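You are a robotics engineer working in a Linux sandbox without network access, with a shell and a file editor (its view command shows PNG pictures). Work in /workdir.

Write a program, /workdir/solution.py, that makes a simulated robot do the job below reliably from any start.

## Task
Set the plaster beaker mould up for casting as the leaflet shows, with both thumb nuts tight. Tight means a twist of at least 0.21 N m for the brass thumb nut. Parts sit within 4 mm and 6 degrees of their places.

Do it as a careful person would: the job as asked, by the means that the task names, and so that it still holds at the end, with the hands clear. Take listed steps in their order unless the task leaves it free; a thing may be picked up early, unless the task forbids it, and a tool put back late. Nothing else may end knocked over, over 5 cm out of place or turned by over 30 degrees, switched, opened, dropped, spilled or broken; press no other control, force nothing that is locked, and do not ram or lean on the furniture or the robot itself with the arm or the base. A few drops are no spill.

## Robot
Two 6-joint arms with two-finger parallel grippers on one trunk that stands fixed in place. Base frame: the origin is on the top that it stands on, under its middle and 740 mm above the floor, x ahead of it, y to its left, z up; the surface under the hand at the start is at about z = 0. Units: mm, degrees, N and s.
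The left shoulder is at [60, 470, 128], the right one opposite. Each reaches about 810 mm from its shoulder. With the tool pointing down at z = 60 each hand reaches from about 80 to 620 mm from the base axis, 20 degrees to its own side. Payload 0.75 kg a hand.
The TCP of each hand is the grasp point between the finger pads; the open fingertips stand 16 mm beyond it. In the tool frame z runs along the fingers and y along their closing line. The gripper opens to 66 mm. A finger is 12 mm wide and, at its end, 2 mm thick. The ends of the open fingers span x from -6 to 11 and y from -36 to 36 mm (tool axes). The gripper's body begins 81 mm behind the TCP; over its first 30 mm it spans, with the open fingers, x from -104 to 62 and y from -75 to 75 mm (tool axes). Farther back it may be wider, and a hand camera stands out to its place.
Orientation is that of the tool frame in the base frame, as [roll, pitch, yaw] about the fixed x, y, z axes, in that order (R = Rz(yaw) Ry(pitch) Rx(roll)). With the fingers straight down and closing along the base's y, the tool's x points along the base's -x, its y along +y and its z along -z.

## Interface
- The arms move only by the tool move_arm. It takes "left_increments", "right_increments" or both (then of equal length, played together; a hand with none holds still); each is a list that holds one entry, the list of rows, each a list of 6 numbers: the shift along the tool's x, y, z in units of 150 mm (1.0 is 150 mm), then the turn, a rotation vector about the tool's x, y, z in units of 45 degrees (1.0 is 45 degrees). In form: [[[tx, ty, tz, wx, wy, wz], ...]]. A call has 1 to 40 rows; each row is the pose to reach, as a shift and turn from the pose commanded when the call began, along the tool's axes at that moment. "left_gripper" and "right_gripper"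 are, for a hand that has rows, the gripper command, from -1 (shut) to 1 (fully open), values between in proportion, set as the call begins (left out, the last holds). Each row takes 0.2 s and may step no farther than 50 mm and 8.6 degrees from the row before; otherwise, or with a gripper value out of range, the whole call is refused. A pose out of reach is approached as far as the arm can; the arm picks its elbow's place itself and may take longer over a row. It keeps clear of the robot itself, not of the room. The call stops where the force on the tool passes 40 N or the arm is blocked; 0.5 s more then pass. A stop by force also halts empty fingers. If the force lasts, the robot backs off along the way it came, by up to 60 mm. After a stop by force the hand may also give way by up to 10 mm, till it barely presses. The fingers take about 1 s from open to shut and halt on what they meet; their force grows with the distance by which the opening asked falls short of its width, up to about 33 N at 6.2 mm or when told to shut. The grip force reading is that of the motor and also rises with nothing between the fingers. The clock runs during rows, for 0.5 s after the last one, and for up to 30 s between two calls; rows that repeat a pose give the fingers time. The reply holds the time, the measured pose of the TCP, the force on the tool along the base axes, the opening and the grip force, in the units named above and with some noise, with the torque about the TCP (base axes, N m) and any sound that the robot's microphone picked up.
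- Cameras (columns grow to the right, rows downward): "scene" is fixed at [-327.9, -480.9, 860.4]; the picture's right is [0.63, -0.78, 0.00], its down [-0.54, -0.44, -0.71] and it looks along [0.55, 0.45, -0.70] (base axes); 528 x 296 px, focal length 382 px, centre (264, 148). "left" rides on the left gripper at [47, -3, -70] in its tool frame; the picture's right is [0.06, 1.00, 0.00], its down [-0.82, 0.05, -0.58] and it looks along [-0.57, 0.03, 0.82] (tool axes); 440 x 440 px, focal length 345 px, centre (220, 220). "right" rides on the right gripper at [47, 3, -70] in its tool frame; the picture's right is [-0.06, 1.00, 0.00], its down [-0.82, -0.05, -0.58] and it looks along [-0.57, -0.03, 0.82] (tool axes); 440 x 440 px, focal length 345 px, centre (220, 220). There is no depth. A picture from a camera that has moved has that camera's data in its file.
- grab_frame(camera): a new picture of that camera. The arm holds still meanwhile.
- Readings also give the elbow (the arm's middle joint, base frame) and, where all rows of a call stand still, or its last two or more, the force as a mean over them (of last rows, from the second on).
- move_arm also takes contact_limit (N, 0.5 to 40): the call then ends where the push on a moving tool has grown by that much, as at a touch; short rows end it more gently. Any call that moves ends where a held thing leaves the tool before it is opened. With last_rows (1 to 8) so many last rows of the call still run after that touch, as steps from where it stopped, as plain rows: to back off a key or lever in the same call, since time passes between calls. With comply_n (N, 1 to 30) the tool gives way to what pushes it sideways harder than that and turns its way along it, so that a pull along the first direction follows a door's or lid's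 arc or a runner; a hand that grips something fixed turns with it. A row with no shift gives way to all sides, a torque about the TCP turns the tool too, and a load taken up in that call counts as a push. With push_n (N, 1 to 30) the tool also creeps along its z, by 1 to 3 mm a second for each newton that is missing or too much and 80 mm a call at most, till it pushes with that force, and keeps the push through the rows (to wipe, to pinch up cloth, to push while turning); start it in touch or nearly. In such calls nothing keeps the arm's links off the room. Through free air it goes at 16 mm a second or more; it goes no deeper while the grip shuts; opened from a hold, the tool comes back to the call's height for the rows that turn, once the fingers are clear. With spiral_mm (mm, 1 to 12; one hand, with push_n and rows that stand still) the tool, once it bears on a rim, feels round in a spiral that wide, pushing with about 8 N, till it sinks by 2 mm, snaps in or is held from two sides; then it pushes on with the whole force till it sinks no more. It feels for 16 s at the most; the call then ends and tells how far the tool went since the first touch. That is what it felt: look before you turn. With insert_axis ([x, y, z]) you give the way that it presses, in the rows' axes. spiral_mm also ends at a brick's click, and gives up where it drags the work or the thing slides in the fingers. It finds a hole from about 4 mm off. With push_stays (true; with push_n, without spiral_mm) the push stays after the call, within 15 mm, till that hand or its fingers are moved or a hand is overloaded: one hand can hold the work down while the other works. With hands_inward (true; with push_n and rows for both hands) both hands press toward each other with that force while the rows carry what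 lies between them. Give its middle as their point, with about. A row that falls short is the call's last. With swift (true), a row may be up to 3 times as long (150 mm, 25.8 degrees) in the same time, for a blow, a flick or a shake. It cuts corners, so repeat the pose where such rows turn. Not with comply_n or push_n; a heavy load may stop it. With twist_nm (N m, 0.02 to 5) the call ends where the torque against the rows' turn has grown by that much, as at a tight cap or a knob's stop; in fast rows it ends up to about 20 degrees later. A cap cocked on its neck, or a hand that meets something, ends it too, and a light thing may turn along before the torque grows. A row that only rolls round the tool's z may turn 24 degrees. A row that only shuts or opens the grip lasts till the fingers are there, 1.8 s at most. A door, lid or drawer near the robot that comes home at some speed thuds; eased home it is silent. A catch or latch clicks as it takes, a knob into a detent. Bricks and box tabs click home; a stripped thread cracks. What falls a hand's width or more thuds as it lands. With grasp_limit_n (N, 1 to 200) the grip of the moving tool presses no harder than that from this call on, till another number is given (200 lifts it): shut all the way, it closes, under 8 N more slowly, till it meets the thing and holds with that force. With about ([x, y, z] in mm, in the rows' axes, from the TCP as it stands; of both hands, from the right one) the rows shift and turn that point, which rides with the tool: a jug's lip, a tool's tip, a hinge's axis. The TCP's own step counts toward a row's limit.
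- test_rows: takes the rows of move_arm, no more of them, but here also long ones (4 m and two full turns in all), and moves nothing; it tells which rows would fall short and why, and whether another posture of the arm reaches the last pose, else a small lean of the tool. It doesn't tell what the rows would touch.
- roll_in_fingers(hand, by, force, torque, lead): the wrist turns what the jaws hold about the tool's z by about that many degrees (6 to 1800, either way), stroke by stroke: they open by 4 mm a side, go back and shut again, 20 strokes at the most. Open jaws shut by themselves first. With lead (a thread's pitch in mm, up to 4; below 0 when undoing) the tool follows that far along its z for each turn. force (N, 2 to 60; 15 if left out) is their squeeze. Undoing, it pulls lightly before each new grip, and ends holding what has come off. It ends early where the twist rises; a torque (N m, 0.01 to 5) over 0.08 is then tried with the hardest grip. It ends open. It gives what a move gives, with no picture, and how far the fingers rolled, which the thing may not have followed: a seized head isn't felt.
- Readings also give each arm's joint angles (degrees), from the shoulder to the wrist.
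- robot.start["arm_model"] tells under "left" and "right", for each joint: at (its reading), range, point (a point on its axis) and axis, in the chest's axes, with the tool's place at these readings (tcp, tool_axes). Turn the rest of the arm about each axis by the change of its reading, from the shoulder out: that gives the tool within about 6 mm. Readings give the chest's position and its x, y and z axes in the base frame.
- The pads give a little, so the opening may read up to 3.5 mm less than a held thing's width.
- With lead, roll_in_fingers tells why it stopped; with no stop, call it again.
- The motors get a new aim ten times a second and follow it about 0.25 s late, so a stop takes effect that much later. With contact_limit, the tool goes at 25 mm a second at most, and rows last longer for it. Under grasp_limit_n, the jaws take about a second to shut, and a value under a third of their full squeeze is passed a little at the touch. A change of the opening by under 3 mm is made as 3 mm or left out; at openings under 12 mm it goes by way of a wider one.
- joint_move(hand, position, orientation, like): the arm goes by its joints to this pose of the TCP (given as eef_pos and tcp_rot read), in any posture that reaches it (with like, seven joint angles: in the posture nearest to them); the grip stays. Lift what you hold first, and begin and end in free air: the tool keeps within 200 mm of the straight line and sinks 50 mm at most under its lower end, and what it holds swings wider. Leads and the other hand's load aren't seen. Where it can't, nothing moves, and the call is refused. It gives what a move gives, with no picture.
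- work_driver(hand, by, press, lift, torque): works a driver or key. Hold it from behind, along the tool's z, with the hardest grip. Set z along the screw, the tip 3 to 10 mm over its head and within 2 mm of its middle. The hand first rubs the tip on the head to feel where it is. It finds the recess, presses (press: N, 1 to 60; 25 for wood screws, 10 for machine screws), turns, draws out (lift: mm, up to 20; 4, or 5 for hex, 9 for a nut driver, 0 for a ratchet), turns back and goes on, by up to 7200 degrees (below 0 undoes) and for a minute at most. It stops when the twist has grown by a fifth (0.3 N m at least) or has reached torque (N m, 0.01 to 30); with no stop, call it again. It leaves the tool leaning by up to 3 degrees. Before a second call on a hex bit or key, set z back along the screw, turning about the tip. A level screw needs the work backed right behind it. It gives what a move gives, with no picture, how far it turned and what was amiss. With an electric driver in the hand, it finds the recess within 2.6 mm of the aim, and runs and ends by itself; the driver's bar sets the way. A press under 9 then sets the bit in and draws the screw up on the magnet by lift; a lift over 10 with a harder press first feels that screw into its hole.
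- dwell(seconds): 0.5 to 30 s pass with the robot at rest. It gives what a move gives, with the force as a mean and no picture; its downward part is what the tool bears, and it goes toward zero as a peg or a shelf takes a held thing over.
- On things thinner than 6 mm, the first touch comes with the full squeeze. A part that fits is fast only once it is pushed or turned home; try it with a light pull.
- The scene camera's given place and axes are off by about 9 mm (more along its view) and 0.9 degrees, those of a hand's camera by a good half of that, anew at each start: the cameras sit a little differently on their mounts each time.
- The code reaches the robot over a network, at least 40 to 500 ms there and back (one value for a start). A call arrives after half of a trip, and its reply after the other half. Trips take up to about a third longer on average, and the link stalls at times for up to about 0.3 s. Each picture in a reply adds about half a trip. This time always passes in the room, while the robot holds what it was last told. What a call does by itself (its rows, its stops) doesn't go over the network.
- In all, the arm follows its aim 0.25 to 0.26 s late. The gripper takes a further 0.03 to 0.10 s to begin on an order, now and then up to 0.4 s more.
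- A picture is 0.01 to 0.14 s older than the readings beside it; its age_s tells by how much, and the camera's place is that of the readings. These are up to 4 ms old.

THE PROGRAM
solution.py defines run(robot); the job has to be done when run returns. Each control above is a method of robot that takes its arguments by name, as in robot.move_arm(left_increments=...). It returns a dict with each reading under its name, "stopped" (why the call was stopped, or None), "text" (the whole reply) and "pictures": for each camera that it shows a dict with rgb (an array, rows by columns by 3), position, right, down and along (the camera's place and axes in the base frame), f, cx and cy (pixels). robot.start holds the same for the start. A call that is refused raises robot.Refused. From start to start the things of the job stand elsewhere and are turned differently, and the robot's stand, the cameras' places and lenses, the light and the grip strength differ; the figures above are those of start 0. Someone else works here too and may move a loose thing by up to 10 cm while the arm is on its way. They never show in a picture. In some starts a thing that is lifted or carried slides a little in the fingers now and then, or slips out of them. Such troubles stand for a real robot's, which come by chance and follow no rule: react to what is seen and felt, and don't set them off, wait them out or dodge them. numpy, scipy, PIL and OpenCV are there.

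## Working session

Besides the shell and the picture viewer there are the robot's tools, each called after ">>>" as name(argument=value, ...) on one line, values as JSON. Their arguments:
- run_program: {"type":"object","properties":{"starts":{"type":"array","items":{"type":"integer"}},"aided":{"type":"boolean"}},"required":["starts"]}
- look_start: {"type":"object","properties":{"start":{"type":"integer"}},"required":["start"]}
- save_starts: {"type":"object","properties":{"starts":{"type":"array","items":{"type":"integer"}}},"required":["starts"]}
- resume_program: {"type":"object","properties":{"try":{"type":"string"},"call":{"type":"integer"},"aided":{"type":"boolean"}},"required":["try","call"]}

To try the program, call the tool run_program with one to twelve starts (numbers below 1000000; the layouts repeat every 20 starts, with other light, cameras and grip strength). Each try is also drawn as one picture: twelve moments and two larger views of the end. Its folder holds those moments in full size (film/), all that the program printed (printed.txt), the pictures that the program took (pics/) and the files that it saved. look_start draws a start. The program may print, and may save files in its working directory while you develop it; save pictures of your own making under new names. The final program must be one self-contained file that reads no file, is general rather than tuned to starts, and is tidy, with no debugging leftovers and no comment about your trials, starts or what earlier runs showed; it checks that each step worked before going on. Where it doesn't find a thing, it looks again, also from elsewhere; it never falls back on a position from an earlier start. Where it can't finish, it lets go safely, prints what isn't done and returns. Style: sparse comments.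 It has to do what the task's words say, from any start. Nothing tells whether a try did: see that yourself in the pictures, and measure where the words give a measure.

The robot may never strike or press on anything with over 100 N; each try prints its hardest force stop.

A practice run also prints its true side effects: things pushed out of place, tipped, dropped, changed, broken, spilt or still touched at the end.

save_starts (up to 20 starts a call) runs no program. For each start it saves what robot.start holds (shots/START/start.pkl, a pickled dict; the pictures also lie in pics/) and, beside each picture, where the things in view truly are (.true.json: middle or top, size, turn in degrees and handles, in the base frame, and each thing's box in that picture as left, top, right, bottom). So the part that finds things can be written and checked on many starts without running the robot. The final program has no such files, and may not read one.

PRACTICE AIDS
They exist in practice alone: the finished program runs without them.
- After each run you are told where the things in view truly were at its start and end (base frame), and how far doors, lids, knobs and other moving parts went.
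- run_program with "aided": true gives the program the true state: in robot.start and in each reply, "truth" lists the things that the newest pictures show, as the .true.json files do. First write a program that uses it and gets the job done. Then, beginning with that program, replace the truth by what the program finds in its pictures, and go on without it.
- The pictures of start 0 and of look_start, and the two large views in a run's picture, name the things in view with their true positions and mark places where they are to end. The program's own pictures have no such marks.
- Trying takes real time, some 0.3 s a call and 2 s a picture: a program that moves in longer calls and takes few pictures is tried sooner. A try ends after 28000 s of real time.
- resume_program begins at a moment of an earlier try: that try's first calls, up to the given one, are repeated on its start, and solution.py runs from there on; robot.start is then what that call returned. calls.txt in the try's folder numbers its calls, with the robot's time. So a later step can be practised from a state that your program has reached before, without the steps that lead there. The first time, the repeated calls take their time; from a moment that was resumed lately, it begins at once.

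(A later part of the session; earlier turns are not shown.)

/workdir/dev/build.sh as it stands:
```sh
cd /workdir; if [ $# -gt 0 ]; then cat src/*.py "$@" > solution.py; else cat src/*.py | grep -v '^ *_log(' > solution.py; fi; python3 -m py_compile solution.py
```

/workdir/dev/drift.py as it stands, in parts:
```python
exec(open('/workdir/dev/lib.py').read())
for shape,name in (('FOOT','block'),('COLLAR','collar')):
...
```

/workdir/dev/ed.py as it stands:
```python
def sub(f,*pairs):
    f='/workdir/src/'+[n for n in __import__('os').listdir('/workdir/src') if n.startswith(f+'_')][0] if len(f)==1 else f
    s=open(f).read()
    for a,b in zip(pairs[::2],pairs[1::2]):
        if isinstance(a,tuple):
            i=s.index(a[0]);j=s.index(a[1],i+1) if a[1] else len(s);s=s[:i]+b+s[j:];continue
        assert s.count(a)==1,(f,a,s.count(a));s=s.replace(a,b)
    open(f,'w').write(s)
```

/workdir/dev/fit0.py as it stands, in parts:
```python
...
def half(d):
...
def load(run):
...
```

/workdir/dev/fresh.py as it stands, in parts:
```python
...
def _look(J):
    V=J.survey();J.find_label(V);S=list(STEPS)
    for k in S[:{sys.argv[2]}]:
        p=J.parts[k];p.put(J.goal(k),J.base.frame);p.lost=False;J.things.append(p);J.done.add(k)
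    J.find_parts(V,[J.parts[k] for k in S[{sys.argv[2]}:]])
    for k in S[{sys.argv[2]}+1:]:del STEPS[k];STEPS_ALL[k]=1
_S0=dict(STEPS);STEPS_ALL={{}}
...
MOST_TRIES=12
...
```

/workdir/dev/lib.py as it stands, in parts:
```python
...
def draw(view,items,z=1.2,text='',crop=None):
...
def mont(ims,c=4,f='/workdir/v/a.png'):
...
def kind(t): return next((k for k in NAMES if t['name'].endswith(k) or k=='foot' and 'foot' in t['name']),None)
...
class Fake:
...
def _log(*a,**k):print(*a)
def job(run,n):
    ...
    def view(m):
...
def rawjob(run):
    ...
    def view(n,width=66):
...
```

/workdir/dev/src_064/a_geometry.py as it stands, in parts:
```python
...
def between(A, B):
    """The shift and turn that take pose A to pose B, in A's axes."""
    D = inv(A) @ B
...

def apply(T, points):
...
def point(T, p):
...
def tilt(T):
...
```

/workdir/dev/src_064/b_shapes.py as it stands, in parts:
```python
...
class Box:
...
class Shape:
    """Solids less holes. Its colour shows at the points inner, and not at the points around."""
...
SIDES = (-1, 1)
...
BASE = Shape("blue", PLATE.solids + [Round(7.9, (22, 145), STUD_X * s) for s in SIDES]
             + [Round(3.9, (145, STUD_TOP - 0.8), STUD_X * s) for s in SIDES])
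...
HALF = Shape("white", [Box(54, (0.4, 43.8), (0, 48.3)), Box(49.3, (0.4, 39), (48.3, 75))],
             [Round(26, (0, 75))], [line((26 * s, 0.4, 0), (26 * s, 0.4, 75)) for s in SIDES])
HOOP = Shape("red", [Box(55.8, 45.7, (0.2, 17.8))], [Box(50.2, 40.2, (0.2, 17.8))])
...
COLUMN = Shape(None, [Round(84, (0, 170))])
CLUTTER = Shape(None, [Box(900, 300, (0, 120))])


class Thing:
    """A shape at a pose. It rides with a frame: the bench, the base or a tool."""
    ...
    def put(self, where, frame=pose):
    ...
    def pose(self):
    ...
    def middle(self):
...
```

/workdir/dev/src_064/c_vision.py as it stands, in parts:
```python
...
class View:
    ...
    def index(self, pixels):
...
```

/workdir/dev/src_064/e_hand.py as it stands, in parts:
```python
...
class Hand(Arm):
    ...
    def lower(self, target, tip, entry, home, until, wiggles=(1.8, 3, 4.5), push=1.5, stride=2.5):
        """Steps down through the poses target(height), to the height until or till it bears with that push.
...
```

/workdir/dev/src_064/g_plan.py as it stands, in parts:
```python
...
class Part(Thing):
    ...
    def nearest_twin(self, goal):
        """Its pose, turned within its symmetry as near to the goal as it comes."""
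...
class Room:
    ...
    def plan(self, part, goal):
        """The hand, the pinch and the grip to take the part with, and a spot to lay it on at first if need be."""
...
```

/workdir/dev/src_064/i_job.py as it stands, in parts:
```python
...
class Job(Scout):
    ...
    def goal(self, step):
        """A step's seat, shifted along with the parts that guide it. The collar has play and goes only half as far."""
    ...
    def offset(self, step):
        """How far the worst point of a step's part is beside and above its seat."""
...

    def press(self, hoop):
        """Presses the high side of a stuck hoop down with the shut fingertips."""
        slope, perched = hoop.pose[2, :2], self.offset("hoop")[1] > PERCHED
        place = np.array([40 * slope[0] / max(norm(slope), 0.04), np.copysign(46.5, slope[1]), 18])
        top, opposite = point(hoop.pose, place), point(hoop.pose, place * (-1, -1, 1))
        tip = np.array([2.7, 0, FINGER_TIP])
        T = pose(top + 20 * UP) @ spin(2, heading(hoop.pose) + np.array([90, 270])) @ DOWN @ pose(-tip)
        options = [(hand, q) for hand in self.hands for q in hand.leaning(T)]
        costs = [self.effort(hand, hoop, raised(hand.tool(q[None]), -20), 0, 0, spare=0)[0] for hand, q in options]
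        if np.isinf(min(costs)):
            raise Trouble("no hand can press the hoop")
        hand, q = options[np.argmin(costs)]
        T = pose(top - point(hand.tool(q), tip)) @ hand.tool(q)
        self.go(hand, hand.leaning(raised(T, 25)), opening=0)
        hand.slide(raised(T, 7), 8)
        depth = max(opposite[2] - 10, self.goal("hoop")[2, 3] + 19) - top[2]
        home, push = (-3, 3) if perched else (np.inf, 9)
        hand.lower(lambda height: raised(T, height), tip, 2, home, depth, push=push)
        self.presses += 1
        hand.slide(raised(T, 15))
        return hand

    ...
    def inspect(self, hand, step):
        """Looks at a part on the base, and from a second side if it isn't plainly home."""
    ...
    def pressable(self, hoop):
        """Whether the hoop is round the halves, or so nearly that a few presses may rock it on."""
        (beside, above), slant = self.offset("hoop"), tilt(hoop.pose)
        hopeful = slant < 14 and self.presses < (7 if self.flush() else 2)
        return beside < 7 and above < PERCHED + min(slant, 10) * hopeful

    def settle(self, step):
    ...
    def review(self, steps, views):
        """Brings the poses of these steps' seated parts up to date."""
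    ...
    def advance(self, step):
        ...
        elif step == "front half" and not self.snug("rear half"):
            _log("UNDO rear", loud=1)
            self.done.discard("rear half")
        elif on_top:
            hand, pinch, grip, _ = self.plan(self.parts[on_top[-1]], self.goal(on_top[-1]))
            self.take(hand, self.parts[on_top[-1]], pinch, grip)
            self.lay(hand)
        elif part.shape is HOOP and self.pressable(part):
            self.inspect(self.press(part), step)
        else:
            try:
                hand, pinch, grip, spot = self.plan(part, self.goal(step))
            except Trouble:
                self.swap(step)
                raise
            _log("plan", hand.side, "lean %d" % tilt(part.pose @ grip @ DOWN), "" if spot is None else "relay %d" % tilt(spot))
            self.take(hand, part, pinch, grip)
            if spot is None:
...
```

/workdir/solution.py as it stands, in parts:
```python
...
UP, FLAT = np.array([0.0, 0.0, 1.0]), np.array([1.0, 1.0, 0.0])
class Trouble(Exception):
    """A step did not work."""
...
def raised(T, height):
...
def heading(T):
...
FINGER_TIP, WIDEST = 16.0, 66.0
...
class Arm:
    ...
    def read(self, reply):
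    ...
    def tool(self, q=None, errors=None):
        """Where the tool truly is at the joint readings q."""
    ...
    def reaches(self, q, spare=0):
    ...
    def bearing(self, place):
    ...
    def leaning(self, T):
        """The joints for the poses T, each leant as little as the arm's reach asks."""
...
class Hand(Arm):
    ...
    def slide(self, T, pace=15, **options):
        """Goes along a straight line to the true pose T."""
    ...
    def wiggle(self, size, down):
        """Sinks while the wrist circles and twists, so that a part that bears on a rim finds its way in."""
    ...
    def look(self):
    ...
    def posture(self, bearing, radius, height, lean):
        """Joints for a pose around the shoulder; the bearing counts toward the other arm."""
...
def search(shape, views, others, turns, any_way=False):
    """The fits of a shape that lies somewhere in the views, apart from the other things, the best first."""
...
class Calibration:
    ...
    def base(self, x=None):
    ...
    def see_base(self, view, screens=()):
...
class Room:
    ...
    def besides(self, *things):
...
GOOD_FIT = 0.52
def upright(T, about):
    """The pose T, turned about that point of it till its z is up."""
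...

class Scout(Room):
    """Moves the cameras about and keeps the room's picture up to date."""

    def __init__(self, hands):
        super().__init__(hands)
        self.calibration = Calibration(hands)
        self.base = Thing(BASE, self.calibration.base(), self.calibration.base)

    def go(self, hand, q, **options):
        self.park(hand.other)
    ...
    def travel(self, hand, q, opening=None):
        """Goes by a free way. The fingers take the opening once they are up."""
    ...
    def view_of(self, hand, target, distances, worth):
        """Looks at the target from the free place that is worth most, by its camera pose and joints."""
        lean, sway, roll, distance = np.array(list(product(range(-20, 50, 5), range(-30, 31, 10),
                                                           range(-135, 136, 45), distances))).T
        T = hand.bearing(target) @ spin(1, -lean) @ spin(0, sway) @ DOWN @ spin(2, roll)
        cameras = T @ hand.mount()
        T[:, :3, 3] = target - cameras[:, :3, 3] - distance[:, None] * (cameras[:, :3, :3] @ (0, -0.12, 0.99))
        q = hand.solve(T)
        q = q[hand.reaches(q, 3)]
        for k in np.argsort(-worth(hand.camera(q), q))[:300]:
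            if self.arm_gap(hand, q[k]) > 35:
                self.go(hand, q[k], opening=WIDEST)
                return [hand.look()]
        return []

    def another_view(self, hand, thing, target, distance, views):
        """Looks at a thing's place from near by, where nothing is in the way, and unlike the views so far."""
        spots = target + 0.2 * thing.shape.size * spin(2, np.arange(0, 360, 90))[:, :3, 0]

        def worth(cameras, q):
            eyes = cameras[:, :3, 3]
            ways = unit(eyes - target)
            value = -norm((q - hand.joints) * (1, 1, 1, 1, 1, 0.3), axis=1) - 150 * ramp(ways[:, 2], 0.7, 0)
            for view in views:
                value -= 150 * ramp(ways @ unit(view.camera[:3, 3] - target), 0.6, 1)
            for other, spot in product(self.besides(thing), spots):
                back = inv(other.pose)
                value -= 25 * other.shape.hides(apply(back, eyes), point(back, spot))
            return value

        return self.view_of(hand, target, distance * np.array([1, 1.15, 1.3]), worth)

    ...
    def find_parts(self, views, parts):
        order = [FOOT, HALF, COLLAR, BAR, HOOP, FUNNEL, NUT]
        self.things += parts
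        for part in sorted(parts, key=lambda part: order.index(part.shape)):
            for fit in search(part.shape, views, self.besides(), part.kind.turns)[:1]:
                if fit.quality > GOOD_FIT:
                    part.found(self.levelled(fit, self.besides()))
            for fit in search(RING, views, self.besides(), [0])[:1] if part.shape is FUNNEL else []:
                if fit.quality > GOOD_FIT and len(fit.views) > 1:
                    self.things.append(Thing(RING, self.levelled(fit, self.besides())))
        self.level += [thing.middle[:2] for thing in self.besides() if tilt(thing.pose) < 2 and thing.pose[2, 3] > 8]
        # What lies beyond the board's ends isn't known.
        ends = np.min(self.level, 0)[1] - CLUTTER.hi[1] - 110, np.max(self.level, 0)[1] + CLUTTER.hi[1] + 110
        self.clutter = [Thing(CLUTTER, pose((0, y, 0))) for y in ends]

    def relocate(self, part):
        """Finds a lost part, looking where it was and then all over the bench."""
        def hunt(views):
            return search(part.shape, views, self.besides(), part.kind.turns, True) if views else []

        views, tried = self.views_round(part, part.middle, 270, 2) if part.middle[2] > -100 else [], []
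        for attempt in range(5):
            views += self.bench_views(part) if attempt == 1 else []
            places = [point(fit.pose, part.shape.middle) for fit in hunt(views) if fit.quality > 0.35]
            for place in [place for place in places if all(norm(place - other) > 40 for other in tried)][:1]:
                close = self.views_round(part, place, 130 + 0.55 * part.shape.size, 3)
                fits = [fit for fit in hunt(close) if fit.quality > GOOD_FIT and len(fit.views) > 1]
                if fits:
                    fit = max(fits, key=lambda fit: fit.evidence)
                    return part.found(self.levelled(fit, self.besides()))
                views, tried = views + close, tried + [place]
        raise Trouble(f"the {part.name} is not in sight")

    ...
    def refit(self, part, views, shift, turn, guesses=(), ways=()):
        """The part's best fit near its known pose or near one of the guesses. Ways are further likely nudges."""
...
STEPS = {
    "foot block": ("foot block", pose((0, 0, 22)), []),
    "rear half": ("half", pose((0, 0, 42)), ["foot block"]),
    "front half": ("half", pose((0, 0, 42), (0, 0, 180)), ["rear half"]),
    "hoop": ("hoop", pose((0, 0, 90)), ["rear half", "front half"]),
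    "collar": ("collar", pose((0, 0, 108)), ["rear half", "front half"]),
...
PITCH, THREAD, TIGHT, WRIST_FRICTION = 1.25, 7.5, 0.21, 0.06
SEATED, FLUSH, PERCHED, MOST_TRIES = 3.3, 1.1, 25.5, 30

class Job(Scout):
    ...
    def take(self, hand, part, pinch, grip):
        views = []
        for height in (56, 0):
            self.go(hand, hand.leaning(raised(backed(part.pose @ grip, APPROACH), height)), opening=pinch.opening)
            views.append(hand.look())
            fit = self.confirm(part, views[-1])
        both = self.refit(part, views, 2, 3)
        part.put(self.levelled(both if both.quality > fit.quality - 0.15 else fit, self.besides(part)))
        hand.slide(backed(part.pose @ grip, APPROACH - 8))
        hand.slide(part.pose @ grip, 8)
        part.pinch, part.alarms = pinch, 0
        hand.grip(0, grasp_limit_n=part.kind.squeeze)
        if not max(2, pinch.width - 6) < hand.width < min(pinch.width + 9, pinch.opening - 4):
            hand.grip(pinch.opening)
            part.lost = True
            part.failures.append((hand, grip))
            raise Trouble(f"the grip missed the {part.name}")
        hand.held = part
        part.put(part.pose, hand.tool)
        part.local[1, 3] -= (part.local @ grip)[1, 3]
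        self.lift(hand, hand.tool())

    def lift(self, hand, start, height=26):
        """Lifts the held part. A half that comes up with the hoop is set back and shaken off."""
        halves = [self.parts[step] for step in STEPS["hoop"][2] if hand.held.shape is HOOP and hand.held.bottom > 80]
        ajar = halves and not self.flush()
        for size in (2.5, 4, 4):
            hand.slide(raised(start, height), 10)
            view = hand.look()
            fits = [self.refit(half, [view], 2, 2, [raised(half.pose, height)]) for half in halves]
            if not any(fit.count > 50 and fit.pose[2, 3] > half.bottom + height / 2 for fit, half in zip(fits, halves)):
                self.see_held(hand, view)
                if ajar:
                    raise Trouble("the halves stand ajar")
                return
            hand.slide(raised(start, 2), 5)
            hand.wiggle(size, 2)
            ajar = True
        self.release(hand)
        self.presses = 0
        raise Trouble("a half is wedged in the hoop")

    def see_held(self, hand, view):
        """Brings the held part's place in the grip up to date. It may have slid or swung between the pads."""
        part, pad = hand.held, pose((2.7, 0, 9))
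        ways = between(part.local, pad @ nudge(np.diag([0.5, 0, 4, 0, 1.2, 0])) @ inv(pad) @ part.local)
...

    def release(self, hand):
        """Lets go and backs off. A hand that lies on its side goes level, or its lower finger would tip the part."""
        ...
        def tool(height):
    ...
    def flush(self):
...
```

View /workdir/v/a.png

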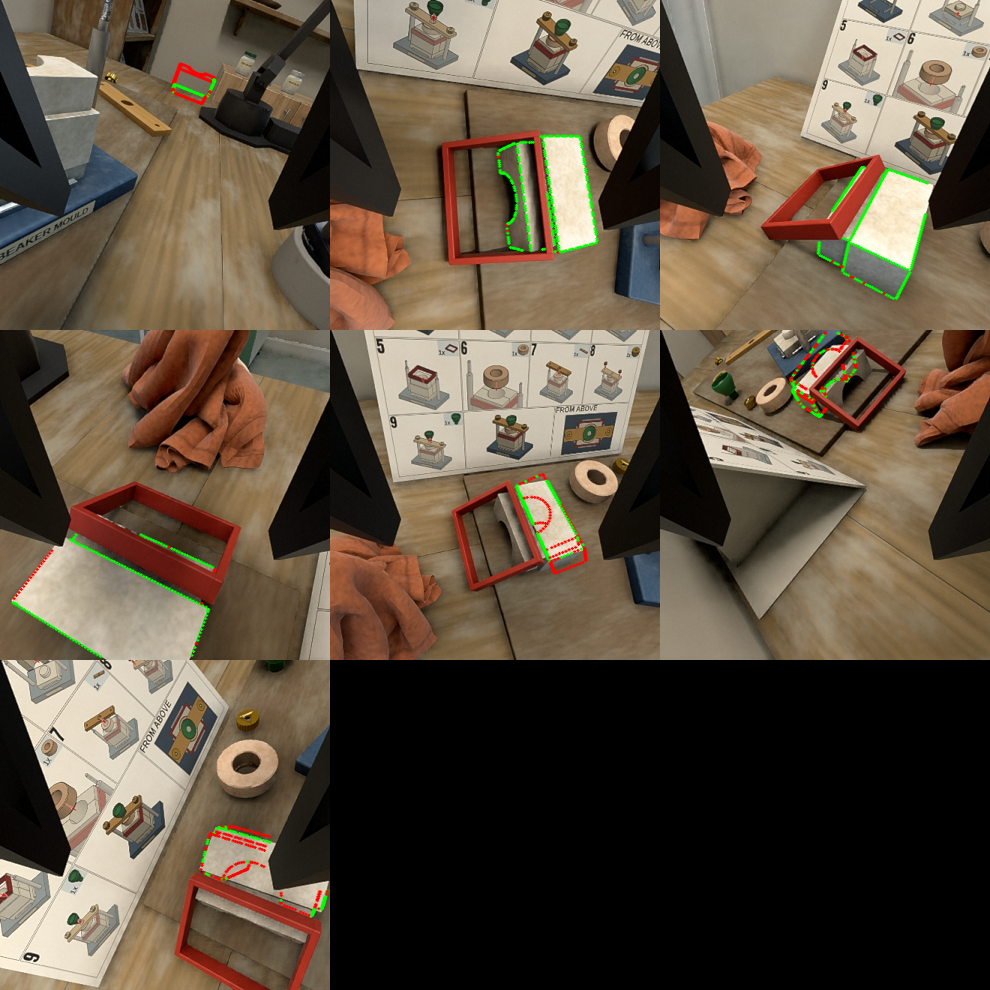

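```bash
cd /workdir && sed -n '/^class Shape/,/def distance/p' src/b_shapes.py && python3 - <<'E'
exec(open('/workdir/dev/ed.py').read())
sub('b','''CLUTTER = Shape(None, [Box(900, 300, (0, 120))])
''','''CLUTTER = Shape(None, [Box(900, 300, (0, 120))])
OUTSKIRTS = Shape(None, [Box(900, 300, (0, 260))])
OUTSKIRTS.inner = OUTSKIRTS.outer
''')
sub('h','''        self.base = Thing(BASE, self.calibration.base(), self.calibration.base)
''','''        self.base = Thing(BASE, self.calibration.base(), self.calibration.base)
        self.span = (-450, 450)
''',
'''        q = q[hand.reaches(q, 3)]
''','''        x, y = T[:, :2, 3].T
        q = q[hand.reaches(q, 3) & (x > 40) & (y > self.span[0] - 70) & (y < self.span[1] + 70)]
''',
'''    def another_view(self''','''    def glance(self, hand, target):
        """Looks at the target from near the hand's own shoulder, clear of the other arm."""
        self.travel(hand, hand.posture(abs(heading(hand.bearing(target))), 210, 300, 8), WIDEST)
        return hand.look()

    def another_view(self''',
('''        ends = np.min(self.level, 0)[1] - CLUTTER''','''
    def relocate'''),'''        self.clutter = borders(CLUTTER, ends(self.level), 110)
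        self.span = ends([thing.middle for thing in self.besides()])
''',
'''class Scout(Room):''','''def ends(places):
    return np.min(places, 0)[1], np.max(places, 0)[1]


def borders(shape, span, margin):
    return [Thing(shape, pose((0, y + side * (margin + shape.hi[1]), 0))) for side, y in zip(SIDES, span)]


class Scout(Room):''',
'''            return search(part.shape, views, self.besides(), part.kind.turns, True) if views else []
''','''            others = self.besides() + borders(OUTSKIRTS, self.span, 170)
            return search(part.shape, views, others, part.kind.turns, True) if views else []
''')
sub('i',('''    def lift(self''','''    def see_held'''),'''    def lift_hoop(self, hand):
        """Levels the hoop and lifts it off the halves. A half that comes up with it is set back and shaken off."""
        hoop, start, ajar = hand.held, hand.tool(), not self.flush()
        halves = [self.parts[step] for step in STEPS["hoop"][2]]
        corner = max(HOOP.outer * FLAT, key=lambda corner: corner @ hoop.pose[2, :3])
        level = upright(hoop.pose, corner) @ inv(hoop.local)
        for size in (2.5, 4, 4):
            for height in (2, LIFT):
                hand.slide(hand.tool(hand.leaning(raised(level, height))), 8)
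            views = [hand.look(), self.glance(hand.other, hoop.middle)]
            self.calibration.see_base(views[1], self.besides(self.base))
            motions = [hand.tool() @ inv(start), pose(LIFT * UP), pose(1.4 * LIFT * UP)]
            fits = [self.refit(half, views, 2.5, 2.5, motions @ half.pose) for half in halves]
            _log("lift", [(round(f.quality, 2), f.count, round(f.pose[2, 3] - h.pose[2, 3]), round(self.refit(h, views, 2.5, 2.5).quality, 2)) for f, h in zip(fits, halves)], fit=fits[0], loud=1)
            if all(fit.quality > GOOD_FIT and fit.pose[2, 3] < half.bottom + 8 for fit, half in zip(fits, halves)):
                self.see_held(hand, views[0])
                if ajar:
                    raise Trouble("the halves stand ajar")
                return
            _log("half hangs", loud=1)
            hand.slide(hand.tool(hand.leaning(raised(level, 2))), 5)
            hand.wiggle(size, 4)
            ajar = True
        hand.slide(raised(start, 2), 5)
        self.release(hand)
        self.presses = 0
        raise Trouble("a half is wedged in the hoop")

''',
'''        self.lift(hand, hand.tool())
''','''        if part.shape is HOOP and part.bottom > 80:
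            return self.lift_hoop(hand)
        hand.slide(raised(hand.tool(), LIFT), 10)
        self.see_held(hand, hand.look())
''',
'''SEATED, FLUSH, PERCHED, MOST_TRIES = 3.3, 1.1, 25.5, 30''','''SEATED, FLUSH, PERCHED, LIFT, MOST_TRIES = 3.3, 1.1, 25.5, 26, 30''')
sub('/workdir/dev/fresh.py','''    for k in S[{sys.argv[2]}+1:]''','''    {os.environ.get('EXTRA','pass')}
    for k in S[{sys.argv[2]}+1:]''')
E
EXTRA="J.parts['hoop'].put(raised(J.goal('hoop'),20));J.parts['hoop'].lost=True" python3 dev/fresh.py 268 3
```

```text
class Shape:
    """Solids less holes. Its colour shows at the points inner, and not at the points around."""

    around = np.zeros((0, 3))

    def __init__(self, colour, solids, holes=(), lines=()):
        self.colour, self.solids, self.holes = colour, solids, holes
        self.lo, self.hi = np.min([s.lo for s in solids], 0), np.max([s.hi for s in solids], 0)
        self.middle, self.size = (self.lo + self.hi) / 2, norm(self.hi - self.lo)
        creases = np.vstack([e for s in [*solids, *holes] for e in s.edges()] + list(lines))
        _, first = np.unique(creases[:, :3].round(1), axis=0, return_index=True)
        creases = creases[np.sort(first)]
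        self.creases = creases[abs(self.distance(creases[:, :3])) < 0.05]

    @cached_property
    def inner(self):
        p = np.random.default_rng(0).uniform(self.lo, self.hi, (12000, 3))
        return self.spread(p[self.distance(p) < -1], 48)

    @cached_property
    def outer(self):
        return self.spread(self.creases[:, :3], 90)

    def spread(self, p, count):
        gap, chosen = norm(p - self.middle, axis=1) + 1e3, []
        for _ in range(count):
            chosen.append(p[gap.argmax()])
            gap = np.minimum(gap, norm(p - chosen[-1], axis=1))
        return np.array(chosen)

    def distance(self, p):
```

>>> resume_program(try="064_start268", call=169)

```text
start 268: the program ran to its end; ended at 1110 s after 439 calls; force stops 0; side effects: none; picture: runs/066_start268/film.png
truly, at the start (base frame, mm): mould clamp base middle [321.0, 50.0, 101.0], turned -112.0 degrees; plaster foot block middle [467.0, 331.0, 29.0], turned 88.0 degrees; plaster mould half middle [358.0, 283.0, 50.0], turned 99.0 degrees; plaster mould half middle [225.0, 286.0, 50.0], turned 84.0 degrees; mould hoop middle [495.0, -313.0, 21.0], turned 127.0 degrees; plaster pouring collar middle [475.0, 150.0, 28.0], turned -90.0 degrees; wooden clamp bar middle [304.0, -260.0, 18.0], turned -35.0 degrees; slip funnel middle [498.0, -51.0, 39.0], turned 76.0 degrees; brass thumb nut middle [502.0, 66.0, 21.0], turned -118.0 degrees; brass thumb nut middle [392.0, -405.0, 13.0], turned 57.0 degrees; mould board middle [375.0, -25.0, 6.0], turned -90.0 degrees; wooden funnel ring middle [465.0, -200.0, 24.0], turned -90.0 degrees; mould leaflet middle [641.0, 237.0, 133.0], turned -90.0 degrees; orange t-shirt middle [359.0, 521.0, 35.0],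 its own corners (two of the hem, then the upper outer ends) [[279.0, 526.0, 2.0], [356.0, 545.0, 2.0], [376.0, 421.0, 1.0], [299.0, 593.0, 3.0]], the middle of its top edge [452.0, 469.0, 2.0], 18% lying open
truly, at the end (base frame, mm): mould clamp base middle [321.0, 50.0, 101.0], turned -112.0 degrees; plaster foot block middle [321.0, 50.0, 50.0], turned 68.0 degrees; plaster mould half middle [301.0, 57.0, 91.0], turned 68.0 degrees; plaster mould half middle [342.0, 41.0, 91.0], turned -112.0 degrees; mould hoop middle [321.0, 49.0, 112.0], turned 68.0 degrees; plaster pouring collar middle [475.0, 150.0, 28.0], turned -90.0 degrees; wooden clamp bar middle [304.0, -260.0, 18.0], turned -35.0 degrees; slip funnel middle [498.0, -51.0, 39.0], turned 76.0 degrees; brass thumb nut middle [502.0, 66.0, 21.0], turned -118.0 degrees; brass thumb nut middle [392.0, -405.0, 13.0], turned 57.0 degrees; orange t-shirt middle [359.0, 521.0, 35.0], its own corners (two of the hem, then the upper outer ends) [[279.0, 526.0, 2.0], [356.0, 545.0, 2.0], [376.0, 421.0, 1.0], [299.0, 593.0, 3.0]], the middle of its top edge [452.0, 469.0, 2.0], 18% lying open; wooden funnel ring middle [465.0, -200.0, 24.0], turned -90.0 degrees
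<68 lift [(0.81, 302, 35, 0.41), (0.87, 265, -1, 0.87)]><68 half hangs><75 lift [(0.88, 309, 40, 0.46), (0.89, 276, -1, 0.89)]><75 half hangs><82 lift [(0.9, 302, 39, 0.43), (0.86, 273, -1, 0.86)]><82 half hangs><88 ! a half is wedged in the hoop><97 UNDO front half><110 lift [(0.8, 319, 37, 0.5), (0.82, 302, -1, 0.82)]><110 half hangs><117 lift [(0.86, 310, 39, 0.44), (0.87, 310, -1, 0.87)]><117 half hangs><124 lift [(0.93, 298, -1, 0.93), (0.89, 319, -1, 0.89)]><124 ! the halves stand ajar><159 found [170 129  17] 6><159 UNDO rear half><169 ! there is no place to lay the half><221 found [440  26  50] 0>rear@251 p2 l1 s11|fron@281 p1 l1 s1|hoop@439 p1 l1 s16|The mould is set up.
```

```bash
cd /workdir && sh dev/build.sh; grep -v "review\| lift " runs/066_start268/log.txt | cut -c1-100 | grep -v " held "
```

```text
53 saw 0.99 [ 7.6 38.4] bulge 0.9
55 saw 0.91 [ 7.8 39.3] bulge 0.6
55 plan left lean 16 
68 half hangs
75 half hangs
82 half hangs
88 ! a half is wedged in the hoop
95 saw 1.01 [ 8.3 39.4] bulge 1.4
97 saw 0.94 [ 8.8 40.6] bulge 1.4
97 UNDO front half
110 half hangs
117 half hangs
124 ! the halves stand ajar
146 saw 0.83 [2.7 0.6] bulge 2.0
148 saw 0.85 [2.4 0.3] bulge 2.0
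159 hunt 0.86/3
159 found [170 129  17] 6
159 UNDO rear half
169 ! there is no place to lay the half
181 saw 0.60 [6.4 0.4] 
183 saw 0.76 [5.5 0.4] 
185 saw 0.92 [6.3 0.8] bulge 5.9
187 saw 0.86 [6.2 0.8] bulge 5.8
221 hunt 0.93/3
221 found [440  26  50] 0
221 plan left lean 5 
245 low [1.6 1.1] [ 0.3 -0.8  1.  -0.9 -0.  -0.7]
250 saw 0.92 [1.4 1.1] 
250 DONE rear half
250 plan left lean 17 
274 low [0.9 1.7] [ 0.  -0.6  1.6 -1.1  0.1 -0.1]
280 saw 0.97 [ 1. -0.] bulge 0.3
280 DONE front half
280 plan left lean 6 
311 low [ 2.  20.7] [-0.7 -0.2 14.5 -0.6  5.9 -0.7]
317 saw 0.85 [ 1.  20.1] bulge 0.4
319 saw 0.87 [ 0.8 20.2] bulge 0.1
334 saw 0.94 [ 2.  19.6] bulge 0.3
336 saw 0.97 [ 1.9 19.4] bulge 0.4
361 saw 1.01 [ 1.7 13.3] bulge 0.1
363 saw 0.93 [ 1.5 13.9] bulge 0.2
381 saw 0.94 [1.  8.8] bulge 0.1
383 saw 0.90 [1.  9.3] bulge 0.1
403 saw 0.99 [0.6 3.7] bulge 0.3
405 saw 0.89 [0.5 4.1] bulge 0.1
413 saw 0.84 [0.3 3.1] bulge 0.2
415 saw 0.87 [0.4 3.8] bulge 0.0
423 saw 0.83 [0.3 2.7] bulge 0.1
425 saw 0.82 [0.5 3.7] bulge 0.2
436 saw 0.80 [0.5 2.6] bulge 0.1
438 saw 0.87 [0.5 2.8] bulge 0.1
438 DONE hoop
```

```bash
cd /workdir && python3 - <<'E'
exec(open('/workdir/dev/ed.py').read())
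sub('i','''        hopeful = slant < 14 and self.presses < (7 if self.flush() else 2)
        return beside < 7 and above < PERCHED + min(slant, 10) * hopeful
''','''        hopeful = slant < 24 and self.presses < (7 if self.flush() and slant < 14 else 2)
        return beside < max(7, 0.6 * slant * hopeful) and above < PERCHED + slant * hopeful
''')
E
EXTRA="J.parts['hoop'].put(raised(J.goal('hoop'),20));J.parts['hoop'].lost=True" python3 dev/fresh.py 268 3
```

```text
(no output)
```

>>> resume_program(try="064_start268", call=169)

```text
start 268: the program ran to its end; ended at 1122 s after 340 calls; force stops 0; side effects: none; picture: runs/067_start268/film.png
truly, at the start (base frame, mm): mould clamp base middle [321.0, 50.0, 101.0], turned -112.0 degrees; plaster foot block middle [467.0, 331.0, 29.0], turned 88.0 degrees; plaster mould half middle [358.0, 283.0, 50.0], turned 99.0 degrees; plaster mould half middle [225.0, 286.0, 50.0], turned 84.0 degrees; mould hoop middle [495.0, -313.0, 21.0], turned 127.0 degrees; plaster pouring collar middle [475.0, 150.0, 28.0], turned -90.0 degrees; wooden clamp bar middle [304.0, -260.0, 18.0], turned -35.0 degrees; slip funnel middle [498.0, -51.0, 39.0], turned 76.0 degrees; brass thumb nut middle [502.0, 66.0, 21.0], turned -118.0 degrees; brass thumb nut middle [392.0, -405.0, 13.0], turned 57.0 degrees; mould board middle [375.0, -25.0, 6.0], turned -90.0 degrees; wooden funnel ring middle [465.0, -200.0, 24.0], turned -90.0 degrees; mould leaflet middle [641.0, 237.0, 133.0], turned -90.0 degrees; orange t-shirt middle [359.0, 521.0, 35.0], its own corners (two of the hem, then the upper outer ends) [[279.0, 526.0, 2.0], [356.0, 545.0, 2.0], [376.0, 421.0, 1.0], [299.0, 593.0, 3.0]], the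 middle of its top edge [452.0, 469.0, 2.0], 18% lying open
truly, at the end (base frame, mm): mould clamp base middle [321.0, 50.0, 101.0], turned -112.0 degrees; plaster foot block middle [321.0, 50.0, 51.0], turned 68.0 degrees; plaster mould half middle [341.0, 42.0, 92.0], turned -112.0 degrees; plaster mould half middle [433.0, 26.0, 34.0], turned -117.0 degrees; mould hoop middle [351.0, -169.0, 21.0], turned -31.0 degrees; plaster pouring collar middle [475.0, 150.0, 28.0], turned -90.0 degrees; wooden clamp bar middle [304.0, -260.0, 18.0], turned -35.0 degrees; slip funnel middle [498.0, -51.0, 39.0], turned 76.0 degrees; brass thumb nut middle [502.0, 66.0, 21.0], turned -118.0 degrees; brass thumb nut middle [392.0, -405.0, 13.0], turned 57.0 degrees; orange t-shirt middle [359.0, 521.0, 35.0], its own corners (two of the hem, then the upper outer ends) [[279.0, 526.0, 2.0], [356.0, 545.0, 2.0], [376.0, 421.0, 1.0], [299.0, 593.0, 3.0]], the middle of its top edge [452.0, 469.0, 2.0], 18% lying open; wooden funnel ring middle [465.0, -200.0, 24.0], turned -90.0 degrees
<106 lift [(0.73, 352, 27, 0.31), (0.86, 344, -2, 0.86)]><106 half hangs><113 lift [(np.float32(0.49), 380, 27, 0.43), (0.85, 356, -2, 0.85)]><113 half hangs><120 lift [(np.float32(0.5), 347, 37, 0.44), (0.86, 356, -2, 0.86)]><120 half hangs><126 ! a half is wedged in the hoop><142 found [341  53  99] 61><142 UNDO front half><146 UNDO rear half><218 found [168  86  38] 0><218 ! no grip takes the half to its place><233 found [168  86  38] 0>rear@265 p2 l1 s9|<264 ! no grip takes the half to its place><278 found [431  29  35] 90><278 ! no grip takes the half to its place><293 found [432  29  35] 90><293 ! no grip takes the half to its place><308 found [431  29  35] 90><308 ! no grip takes the half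 to its place><323 found [431  29  34] 90><323 ! no grip takes the half to its place><338 found [431  29  35] 90><338 ! no grip takes the half to its place><338 >Stopped: the front half can't be brought home.
Not done: front half, hoop.
```

```bash
cd /workdir && sh dev/build.sh; d=$(ls -d runs/*_start268 | tail -1); echo $d; grep -v "review\| lift " $d/log.txt | cut -c1-100 | grep -v " held " | head -50
```

```text
runs/067_start268
53 saw 0.96 [ 7.7 38.4] bulge 0.8
55 saw 0.92 [ 7.7 39.6] bulge 0.6
69 saw 0.92 [ 9.6 37.5] bulge 2.0
71 saw 0.91 [ 8.6 37.9] bulge 2.9
89 saw 0.86 [19.8 33.3] bulge 8.4
92 saw 0.80 [19.1 33.7] bulge 8.6
92 plan left lean 12 
106 half hangs
113 half hangs
120 half hangs
126 ! a half is wedged in the hoop
142 hunt 0.92/3
142 found [341  53  99] 61
142 UNDO front half
144 saw 0.33 [10.2  6.4] 
146 saw 0.28 [21.2 17.9] 
146 UNDO rear half
157 hunt 0.95/3
218 hunt 0.83/3
218 found [168  86  38] 0
218 ! no grip takes the half to its place
233 hunt 0.82/3
233 found [168  86  38] 0
233 plan left lean 6 
259 low [1.6 1.3] [-1.  -0.7  1.2 -0.4 -0.  -0.6]
264 saw 0.89 [2.1 0.7] 
264 DONE rear half
264 ! no grip takes the half to its place
278 hunt 0.94/3
278 found [431  29  35] 90
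278 ! no grip takes the half to its place
293 hunt 0.95/3
293 found [432  29  35] 90
293 ! no grip takes the half to its place
308 hunt 0.95/3
308 found [431  29  35] 90
308 ! no grip takes the half to its place
323 hunt 0.94/3
323 found [431  29  34] 90
323 ! no grip takes the half to its place
338 hunt 0.95/3
338 found [431  29  35] 90
338 ! no grip takes the half to its place
338 
```

```bash
cd /workdir && python3 - <<'E'
exec(open('/workdir/dev/ed.py').read())
sub('i','''        hopeful = slant < 24 and self.presses < (7 if self.flush() and slant < 14 else 2)
        return beside < max(7, 0.6 * slant * hopeful) and above < PERCHED + slant * hopeful
''','''        hopeful = slant < STEEP and self.presses < (7 if self.flush() else 2)
        return beside < 7 and above < PERCHED + min(slant, 10) * hopeful

    def askew(self, hoop):
        """Whether the hoop hangs steeply from the halves with its low wall aslant. It clamps a half then."""
        lowest, second = rim_corners(hoop)[:2, 2]
        return STEEP <= tilt(hoop.pose) < 25 and self.offset("hoop")[0] < 13 and second > lowest + 4
''',
'''SEATED, FLUSH, PERCHED, LIFT, MOST_TRIES = 3.3, 1.1, 25.5, 26, 30
''','''SEATED, FLUSH, PERCHED, STEEP, LIFT, MOST_TRIES = 3.3, 1.1, 25.5, 14, 26, 30


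def rim_corners(hoop):
    """The places near the hoop's corners at which it may be pressed, the lowest first."""
    corners = apply(hoop.pose, np.array([(42 * x, 46.5 * y, 18) for x, y in product(SIDES, SIDES)]))
    return corners[np.argsort(corners[:, 2])]
''',
('''    def press(self''','''        tip = np.array([2.7'''),'''    def press_home(self, hoop):
        """Presses the high side of a stuck hoop down."""
        slope, perched = hoop.pose[2, :2], self.offset("hoop")[1] > PERCHED
        place = np.array([40 * slope[0] / max(norm(slope), 0.04), np.copysign(46.5, slope[1]), 18])
        top, opposite = point(hoop.pose, place), point(hoop.pose, place * (-1, -1, 1))
        level = max(opposite[2] - 10, self.goal("hoop")[2, 3] + 19)
        return self.press(hoop, top, level, -3, 3) if perched else self.press(hoop, top, level)

    def press(self, hoop, top, level, home=np.inf, push=9):
        """Presses the hoop's point top toward that level with shut fingertips. Returns the hand."""
''',
('''        depth = max(opposite[2] - 10''','''        self.presses += 1'''),'''        hand.lower(lambda height: raised(T, height), tip, 2, home, level - top[2], push=push)
''',
'''            self.inspect(self.press(part), step)
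''','''            self.inspect(self.press_home(part), step)
        elif part.shape is HOOP and self.askew(part) and self.presses < 3:
            lowest, second = rim_corners(part)[:2]
            self.inspect(self.press(part, second, lowest[2] - 1), step)
''',
('''    def lift_hoop(self''','''    def see_held'''),'''    def lift_hoop(self, hand):
        """Lifts the hoop off the halves. A half that comes up with it is set back and shaken off."""
        start, ajar = hand.tool(), not self.flush()
        halves = [self.parts[step] for step in STEPS["hoop"][2]]
        for size in (2.5, 4, 4):
            hand.slide(raised(start, LIFT), 10)
            views = [hand.look(), self.glance(hand.other, hand.held.middle)]
            self.calibration.see_base(views[1], self.besides(self.base))
            fits = [self.refit(half, views, 2.5, 3, raised(half.pose, np.array([0.6, 1]) * LIFT)) for half in halves]
            _log("lift", [(round(float(f.quality), 2), round(f.pose[2, 3] - h.pose[2, 3])) for f, h in zip(fits, halves)], fit=fits[0], loud=1)
            if all(fit.quality > GOOD_FIT and (fit.pose - half.pose)[2, 3] < 8 for fit, half in zip(fits, halves)):
                self.see_held(hand, views[0])
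                if ajar:
                    raise Trouble("the halves stand ajar")
                return
            hand.slide(raised(start, 2), 5)
            hand.wiggle(size, 2)
            ajar = True
        self.release(hand)
        self.presses = 0
        raise Trouble("a half is wedged in the hoop")

''')
E
cat > /tmp/d.py <<'E'
exec(open('/workdir/dev/lib.py').read())
J=job('067_start268',278);J.spare=1;p=J.parts['front half'];p.put([f for f in pickle.load(open('/workdir/runs/067_start268/fits.pkl','rb')) if f['shape'] and f['n']<=278 and 'hunt' in f['tag']][-1]['pose']) if 0 else 0
print(p.pose,p.middle)
keep=J.things
for r in (0,100,130,170):
    J.things=[t for t in keep if t is p or not isinstance(t,Part) or t.bottom>20 or norm(t.middle[:2]-p.middle[:2])>r]
    try:h,pi,g,s=J.plan(p,J.goal('front half'));print(r,len(J.things),h.side,p.kind.pinches.index(pi),tilt(s))
    except Trouble as e:print(r,len(J.things),e)
E
python3 /tmp/d.py
EXTRA="J.parts['hoop'].put(raised(J.goal('hoop'),20));J.parts['hoop'].lost=True" python3 dev/fresh.py 268 3
```

```text
[[ -0.38   0.92  -0.   318.77]
 [ -0.92  -0.38   0.    54.63]
 [  0.     0.     1.    54.08]
 [  0.     0.     0.     1.  ]] [339.17  46.14  91.58]Traceback (most recent call last):
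  File "/tmp/d.py", line 7, in <module>
    try:h,pi,g,s=J.plan(p,J.goal('front half'));print(r,len(J.things),h.side,p.kind.pinches.index(pi),tilt(s))
                                                                                                      ~~~~^^^
  File "/workdir/src/a_geometry.py", line 82, in tilt
    return np.degrees(np.arccos(np.clip(T[..., 2, 2], -1, 1)))
                                        ~^^^^^^^^^^^
TypeError: 'NoneType' object is not subscriptable
```

>>> resume_program(try="064_start268", call=169)

```text
start 268: the program ran to its end; ended at 1338 s after 422 calls; force stops 0; side effects: none; picture: runs/068_start268/film.png
truly, at the start (base frame, mm): mould clamp base middle [321.0, 50.0, 101.0], turned -112.0 degrees; plaster foot block middle [467.0, 331.0, 29.0], turned 88.0 degrees; plaster mould half middle [358.0, 283.0, 50.0], turned 99.0 degrees; plaster mould half middle [225.0, 286.0, 50.0], turned 84.0 degrees; mould hoop middle [495.0, -313.0, 21.0], turned 127.0 degrees; plaster pouring collar middle [475.0, 150.0, 28.0], turned -90.0 degrees; wooden clamp bar middle [304.0, -260.0, 18.0], turned -35.0 degrees; slip funnel middle [498.0, -51.0, 39.0], turned 76.0 degrees; brass thumb nut middle [502.0, 66.0, 21.0], turned -118.0 degrees; brass thumb nut middle [392.0, -405.0, 13.0], turned 57.0 degrees; mould board middle [375.0, -25.0, 6.0], turned -90.0 degrees; wooden funnel ring middle [465.0, -200.0, 24.0], turned -90.0 degrees; mould leaflet middle [641.0, 237.0, 133.0], turned -90.0 degrees; orange t-shirt middle [359.0, 521.0, 35.0], its own corners (two of the hem, then the upper outer ends) [[279.0, 526.0, 2.0], [356.0, 545.0, 2.0], [376.0, 421.0, 1.0], [299.0, 593.0, 3.0]], the middle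 of its top edge [452.0, 469.0, 2.0], 18% lying open
truly, at the end (base frame, mm): mould clamp base middle [321.0, 50.0, 101.0], turned -112.0 degrees; plaster foot block middle [321.0, 50.0, 50.0], turned 68.0 degrees; plaster mould half middle [298.0, 60.0, 91.0], turned 67.0 degrees; plaster mould half middle [344.0, 36.0, 91.0], turned -117.0 degrees; mould hoop middle [337.0, 40.0, 133.0], turned 65.0 degrees; plaster pouring collar middle [475.0, 150.0, 28.0], turned -90.0 degrees; wooden clamp bar middle [304.0, -260.0, 18.0], turned -35.0 degrees; slip funnel middle [498.0, -51.0, 39.0], turned 76.0 degrees; brass thumb nut middle [502.0, 66.0, 21.0], turned -118.0 degrees; brass thumb nut middle [392.0, -405.0, 13.0], turned 57.0 degrees; orange t-shirt middle [359.0, 521.0, 35.0], its own corners (two of the hem, then the upper outer ends) [[279.0, 526.0, 2.0], [356.0, 545.0, 2.0], [376.0, 421.0, 1.0], [299.0, 593.0, 3.0]], the middle of its top edge [452.0, 469.0, 2.0], 18% lying open; wooden funnel ring middle [465.0, -200.0, 24.0], turned -90.0 degrees
<87 lift [(0.89, 20), (0.91, -1)]><93 lift [(0.92, 20), (0.92, -1)]><99 lift [(0.88, 22), (0.9, -1)]><104 ! a half is wedged in the hoop><121 found [332  50 131] 25><121 UNDO front half><133 lift [(0.9, 19), (0.76, -1)]><139 lift [(0.89, 21), (0.78, -1)]><145 lift [(0.92, 21), (0.78, -1)]><150 ! a half is wedged in the hoop><160 UNDO rear half><172 lift [(0.9, 20), (0.79, -2)]><178 lift [(0.9, 23), (0.75, -1)]><184 lift [(0.9, 24), (0.81, -2)]><189 ! a half is wedged in the hoop><210 lift [(0.94, 20), (0.76, -1)]><216 lift [(0.89, 21), (0.86, -3)]><222 lift [(0.9, 21), (0.83, -2)]><227 ! a half is wedged in the hoop><248 lift [(0.9, 20), (0.81, -2)]><254 lift [(0.87, 23), (0.81, -2)]><260 lift [(0.93, 17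), (0.85, -2)]><265 ! a half is wedged in the hoop><286 lift [(0.95, 19), (0.95, -2)]><292 lift [(0.92, 18), (0.95, -2)]><298 lift [(0.93, 19), (0.94, -2)]><303 ! a half is wedged in the hoop><344 ! the half is not in sight><383 ! the half is not in sight><421 ! the half is not in sight><421 >Stopped: the rear half can't be brought home.
Not done: rear half, front half, hoop.
```

```bash
cd /workdir && sh dev/build.sh; d=$(ls -d runs/*_start268 | tail -1); echo $d; grep -v "review\| lift " $d/log.txt | cut -c1-100 | grep -v " held " | head -50
```

```text
runs/068_start268
53 saw 0.97 [ 7.4 38.7] bulge 0.7
55 saw 0.91 [ 7.9 39.9] bulge 0.6
72 saw 0.99 [22.  42.3] bulge 0.7
74 saw 0.83 [22.1 43.8] bulge 0.7
74 plan right lean 28 relay 0
104 ! a half is wedged in the hoop
121 hunt 0.89/3
121 found [332  50 131] 25
121 UNDO front half
150 ! a half is wedged in the hoop
158 saw 0.96 [4.8 1.3] bulge 3.6
160 saw 0.91 [4.6 1.7] bulge 3.6
160 UNDO rear half
189 ! a half is wedged in the hoop
196 saw 0.92 [4.8 1.4] 
198 saw 0.90 [4.7 2.1] 
227 ! a half is wedged in the hoop
234 saw 0.94 [7.8 1.4] 
236 saw 0.86 [6.6 1.3] 
265 ! a half is wedged in the hoop
272 saw 0.88 [10.4  1.3] 
274 saw 0.90 [10.4  1.8] 
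303 ! a half is wedged in the hoop
344 ! the half is not in sight
383 ! the half is not in sight
421 ! the half is not in sight
421 
```

```bash
cd /workdir; sed -n 147,166p runs/064_start268/calls.txt | awk '{printf "%s:%.1f%s ",$1,$2-p,substr($4,1,1);p=$2}'; cat > /tmp/b2.py <<'E'
exec(open('/workdir/dev/lib.py').read())
J=rawjob('064_start268')
for k in list(STEPS)[:3]:J.parts[k].put(J.goal(k),J.base.frame)
hoop=J.parts['hoop'];halves=[J.parts[k] for k in('rear half','front half')]
v=J.view(135);J.calibration.see_base(v,J.besides(J.base));J.review(['rear half','front half'],[v])
h,pi,g,s=J.plan(hoop,J.goal('hoop'));print(h.side,g)
I=[]
for n in (146,148,162):
    v=J.view(n,5)
    if n==146:hoop.put(h.tool()@inv(g),h.tool);h.held=hoop
    J.see_held(h,v)
    if n>146:
        J.calibration.see_base(v,J.besides(J.base));J.review(['rear half','front half'],[v])
        print(n,between(J.goal('hoop'),hoop.nearest_twin(J.goal('hoop'))),point(inv(J.goal('hoop'))@h.tool(),(2.7,0,11)))
    I.append(draw(v,[(HOOP,inv(v.camera)@hoop.pose,[(HALF,inv(v.camera)@x.pose) for x in halves])],1.1))
mont(I,3)
E
python3 /tmp/b2.py; cat dev/hoops.py | head -20; grep -h -A3 " low \[" runs/04[1]_*/log.txt runs/058*/log.txt | grep -A2 "low \[ *[0-9.]* *[12][0-9]\." | cut -c1-70 | grep low
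```

```text
147:272.6m 148:0.5g 149:2.0m 150:1.0m 151:1.0m 152:0.9m 153:0.9m 154:0.9m 155:0.9m 156:0.9m 157:0.9m 158:0.9m 159:1.0m 160:3.9m 161:3.9m 162:0.2g 163:1.4m 164:1.7m 165:1.7m 166:1.8m review rear half 0.86 248 [-0.1  0.2 -0.1 -0.1 -0.6 -1.2]
review front half 0.87 260 [-0.3 -0.   0.   0.4  0.7 -1. ]
right [[ -0.98   0.     0.21 -19.65]
 [  0.     1.     0.   -43.  ]
 [ -0.21   0.    -0.98  26.32]
 [  0.     0.     0.     1.  ]]
held 0.77 5.104912313557633 [-8.1 -0.8  2.1 -2.   2.1 -0.2]
held 0.78 0.5 [-0. -0.  0.  0. -0. -0.]
review rear half 0.82 55 [ 0.   0.1  0.4  0.1  0.1 -0. ]
review front half 0.82 96 [-0.   0.3  0.5 -0.  -0.  -0. ]
148 [  7.54 -83.48  65.55  -5.75  -1.89   0.22] [ 19.22 -39.87  72.54]
held 0.75 0.5 [-0.   0.2  0.   0.3 -0.  -0.4]
review rear half 0.86 31 [-0.9  0.1 -0.1 -0.1 -0.2  0.1]
review front half 0.66 80 [ 1.6 -0.2  0.3  0.2  1.1 -0.3]
162 [  6.1  -84.74  35.55  -5.16  -2.07  -0.33] [ 17.81 -41.04  43.17]
# usage: hoops.py RUNGLOB... : hoop states seen (bottom inner corners relative to the halves' top), in the goal's frame
exec(open('/workdir/dev/lib.py').read())
for run in sorted(sum([glob.glob('/workdir/runs/'+a) for a in sys.argv[1:]],[])):
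    run=os.path.basename(run)
    if not os.path.exists(f'/workdir/runs/{run}/fits.pkl'):continue
    A=pickle.load(open(f'/workdir/runs/{run}/fits.pkl','rb'));F=[f for f in A if f['shape']=='HOOP' and f['tag'] in('saw','inspect') and len(f['views'])==2];print(run)
    for f in F:
        J=job(run,f['n']);p=J.parts['hoop'];p.put(f['pose']);g=J.goal('hoop');P=inv(g)@p.nearest_twin(g)
        if P[2,3]<13:continue
        c=apply(P,[(50.2,40.2,0),(-50.2,40.2,0),(-50.2,-40.2,0),(50.2,-40.2,0)])
        k=max(i for i in range(f['n']) if isinstance(J.L[i][2],dict) and 'lower' in J.L[i][2].get('who',()));r=J.L[k];h=J.hands['right_increments' in r[1]];h.read(r[2])
        print(' ',f['n'],'press' if 'press' in r[2]['who'] else 'SEAT ',point(inv(g)@h.tool(),(2.7,0,16)).round().astype(int),'x',between(pose(),P).round(1),'corners',(c[:,2]-27).round().astype(int),'bulge %.1f'%J.bulge())
252 low [ 1.8 21.3] [-0.5  1.2 16.9  5.1  0.4  0.4]
184 low [ 1.6 22.8] [ 1.   1.  18.5  5.2 -0.2 -0.1]
218 low [ 1.6 22.3] [ 0.3 -1.1 15.9 -6.6  1.3  0.3]
195 low [ 2.5 22.6] [-0.7  1.4 18.1  0.9  3.9  0.8]
195 low [ 1.3 21.3] [ 0.1  0.4 17.1  4.1 -0.9 -0.2]
262 low [ 1.6 27. ] [ 0.4 -0.3 23.9  3.2  0.6  0.1]
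243 low [ 1.9 22.7] [-1.2 -1.2 17.6 -3.9  2.1  0.1]
169 low [ 2.6 18.3] [ 0.3 -2.3 12.7 -6.7 -0.3 -0. ]
230 low [ 1.3 23.9] [ 1.   0.  18.  -1.9 -4.5  0.2]
205 low [ 3.7 19.5] [-0.4 -2.8 11.9 -7.5  1.7  0.6]
215 low [ 2.1 22.6] [-0.1 -1.7 15.9 -7.3 -1.  -0.1]
```

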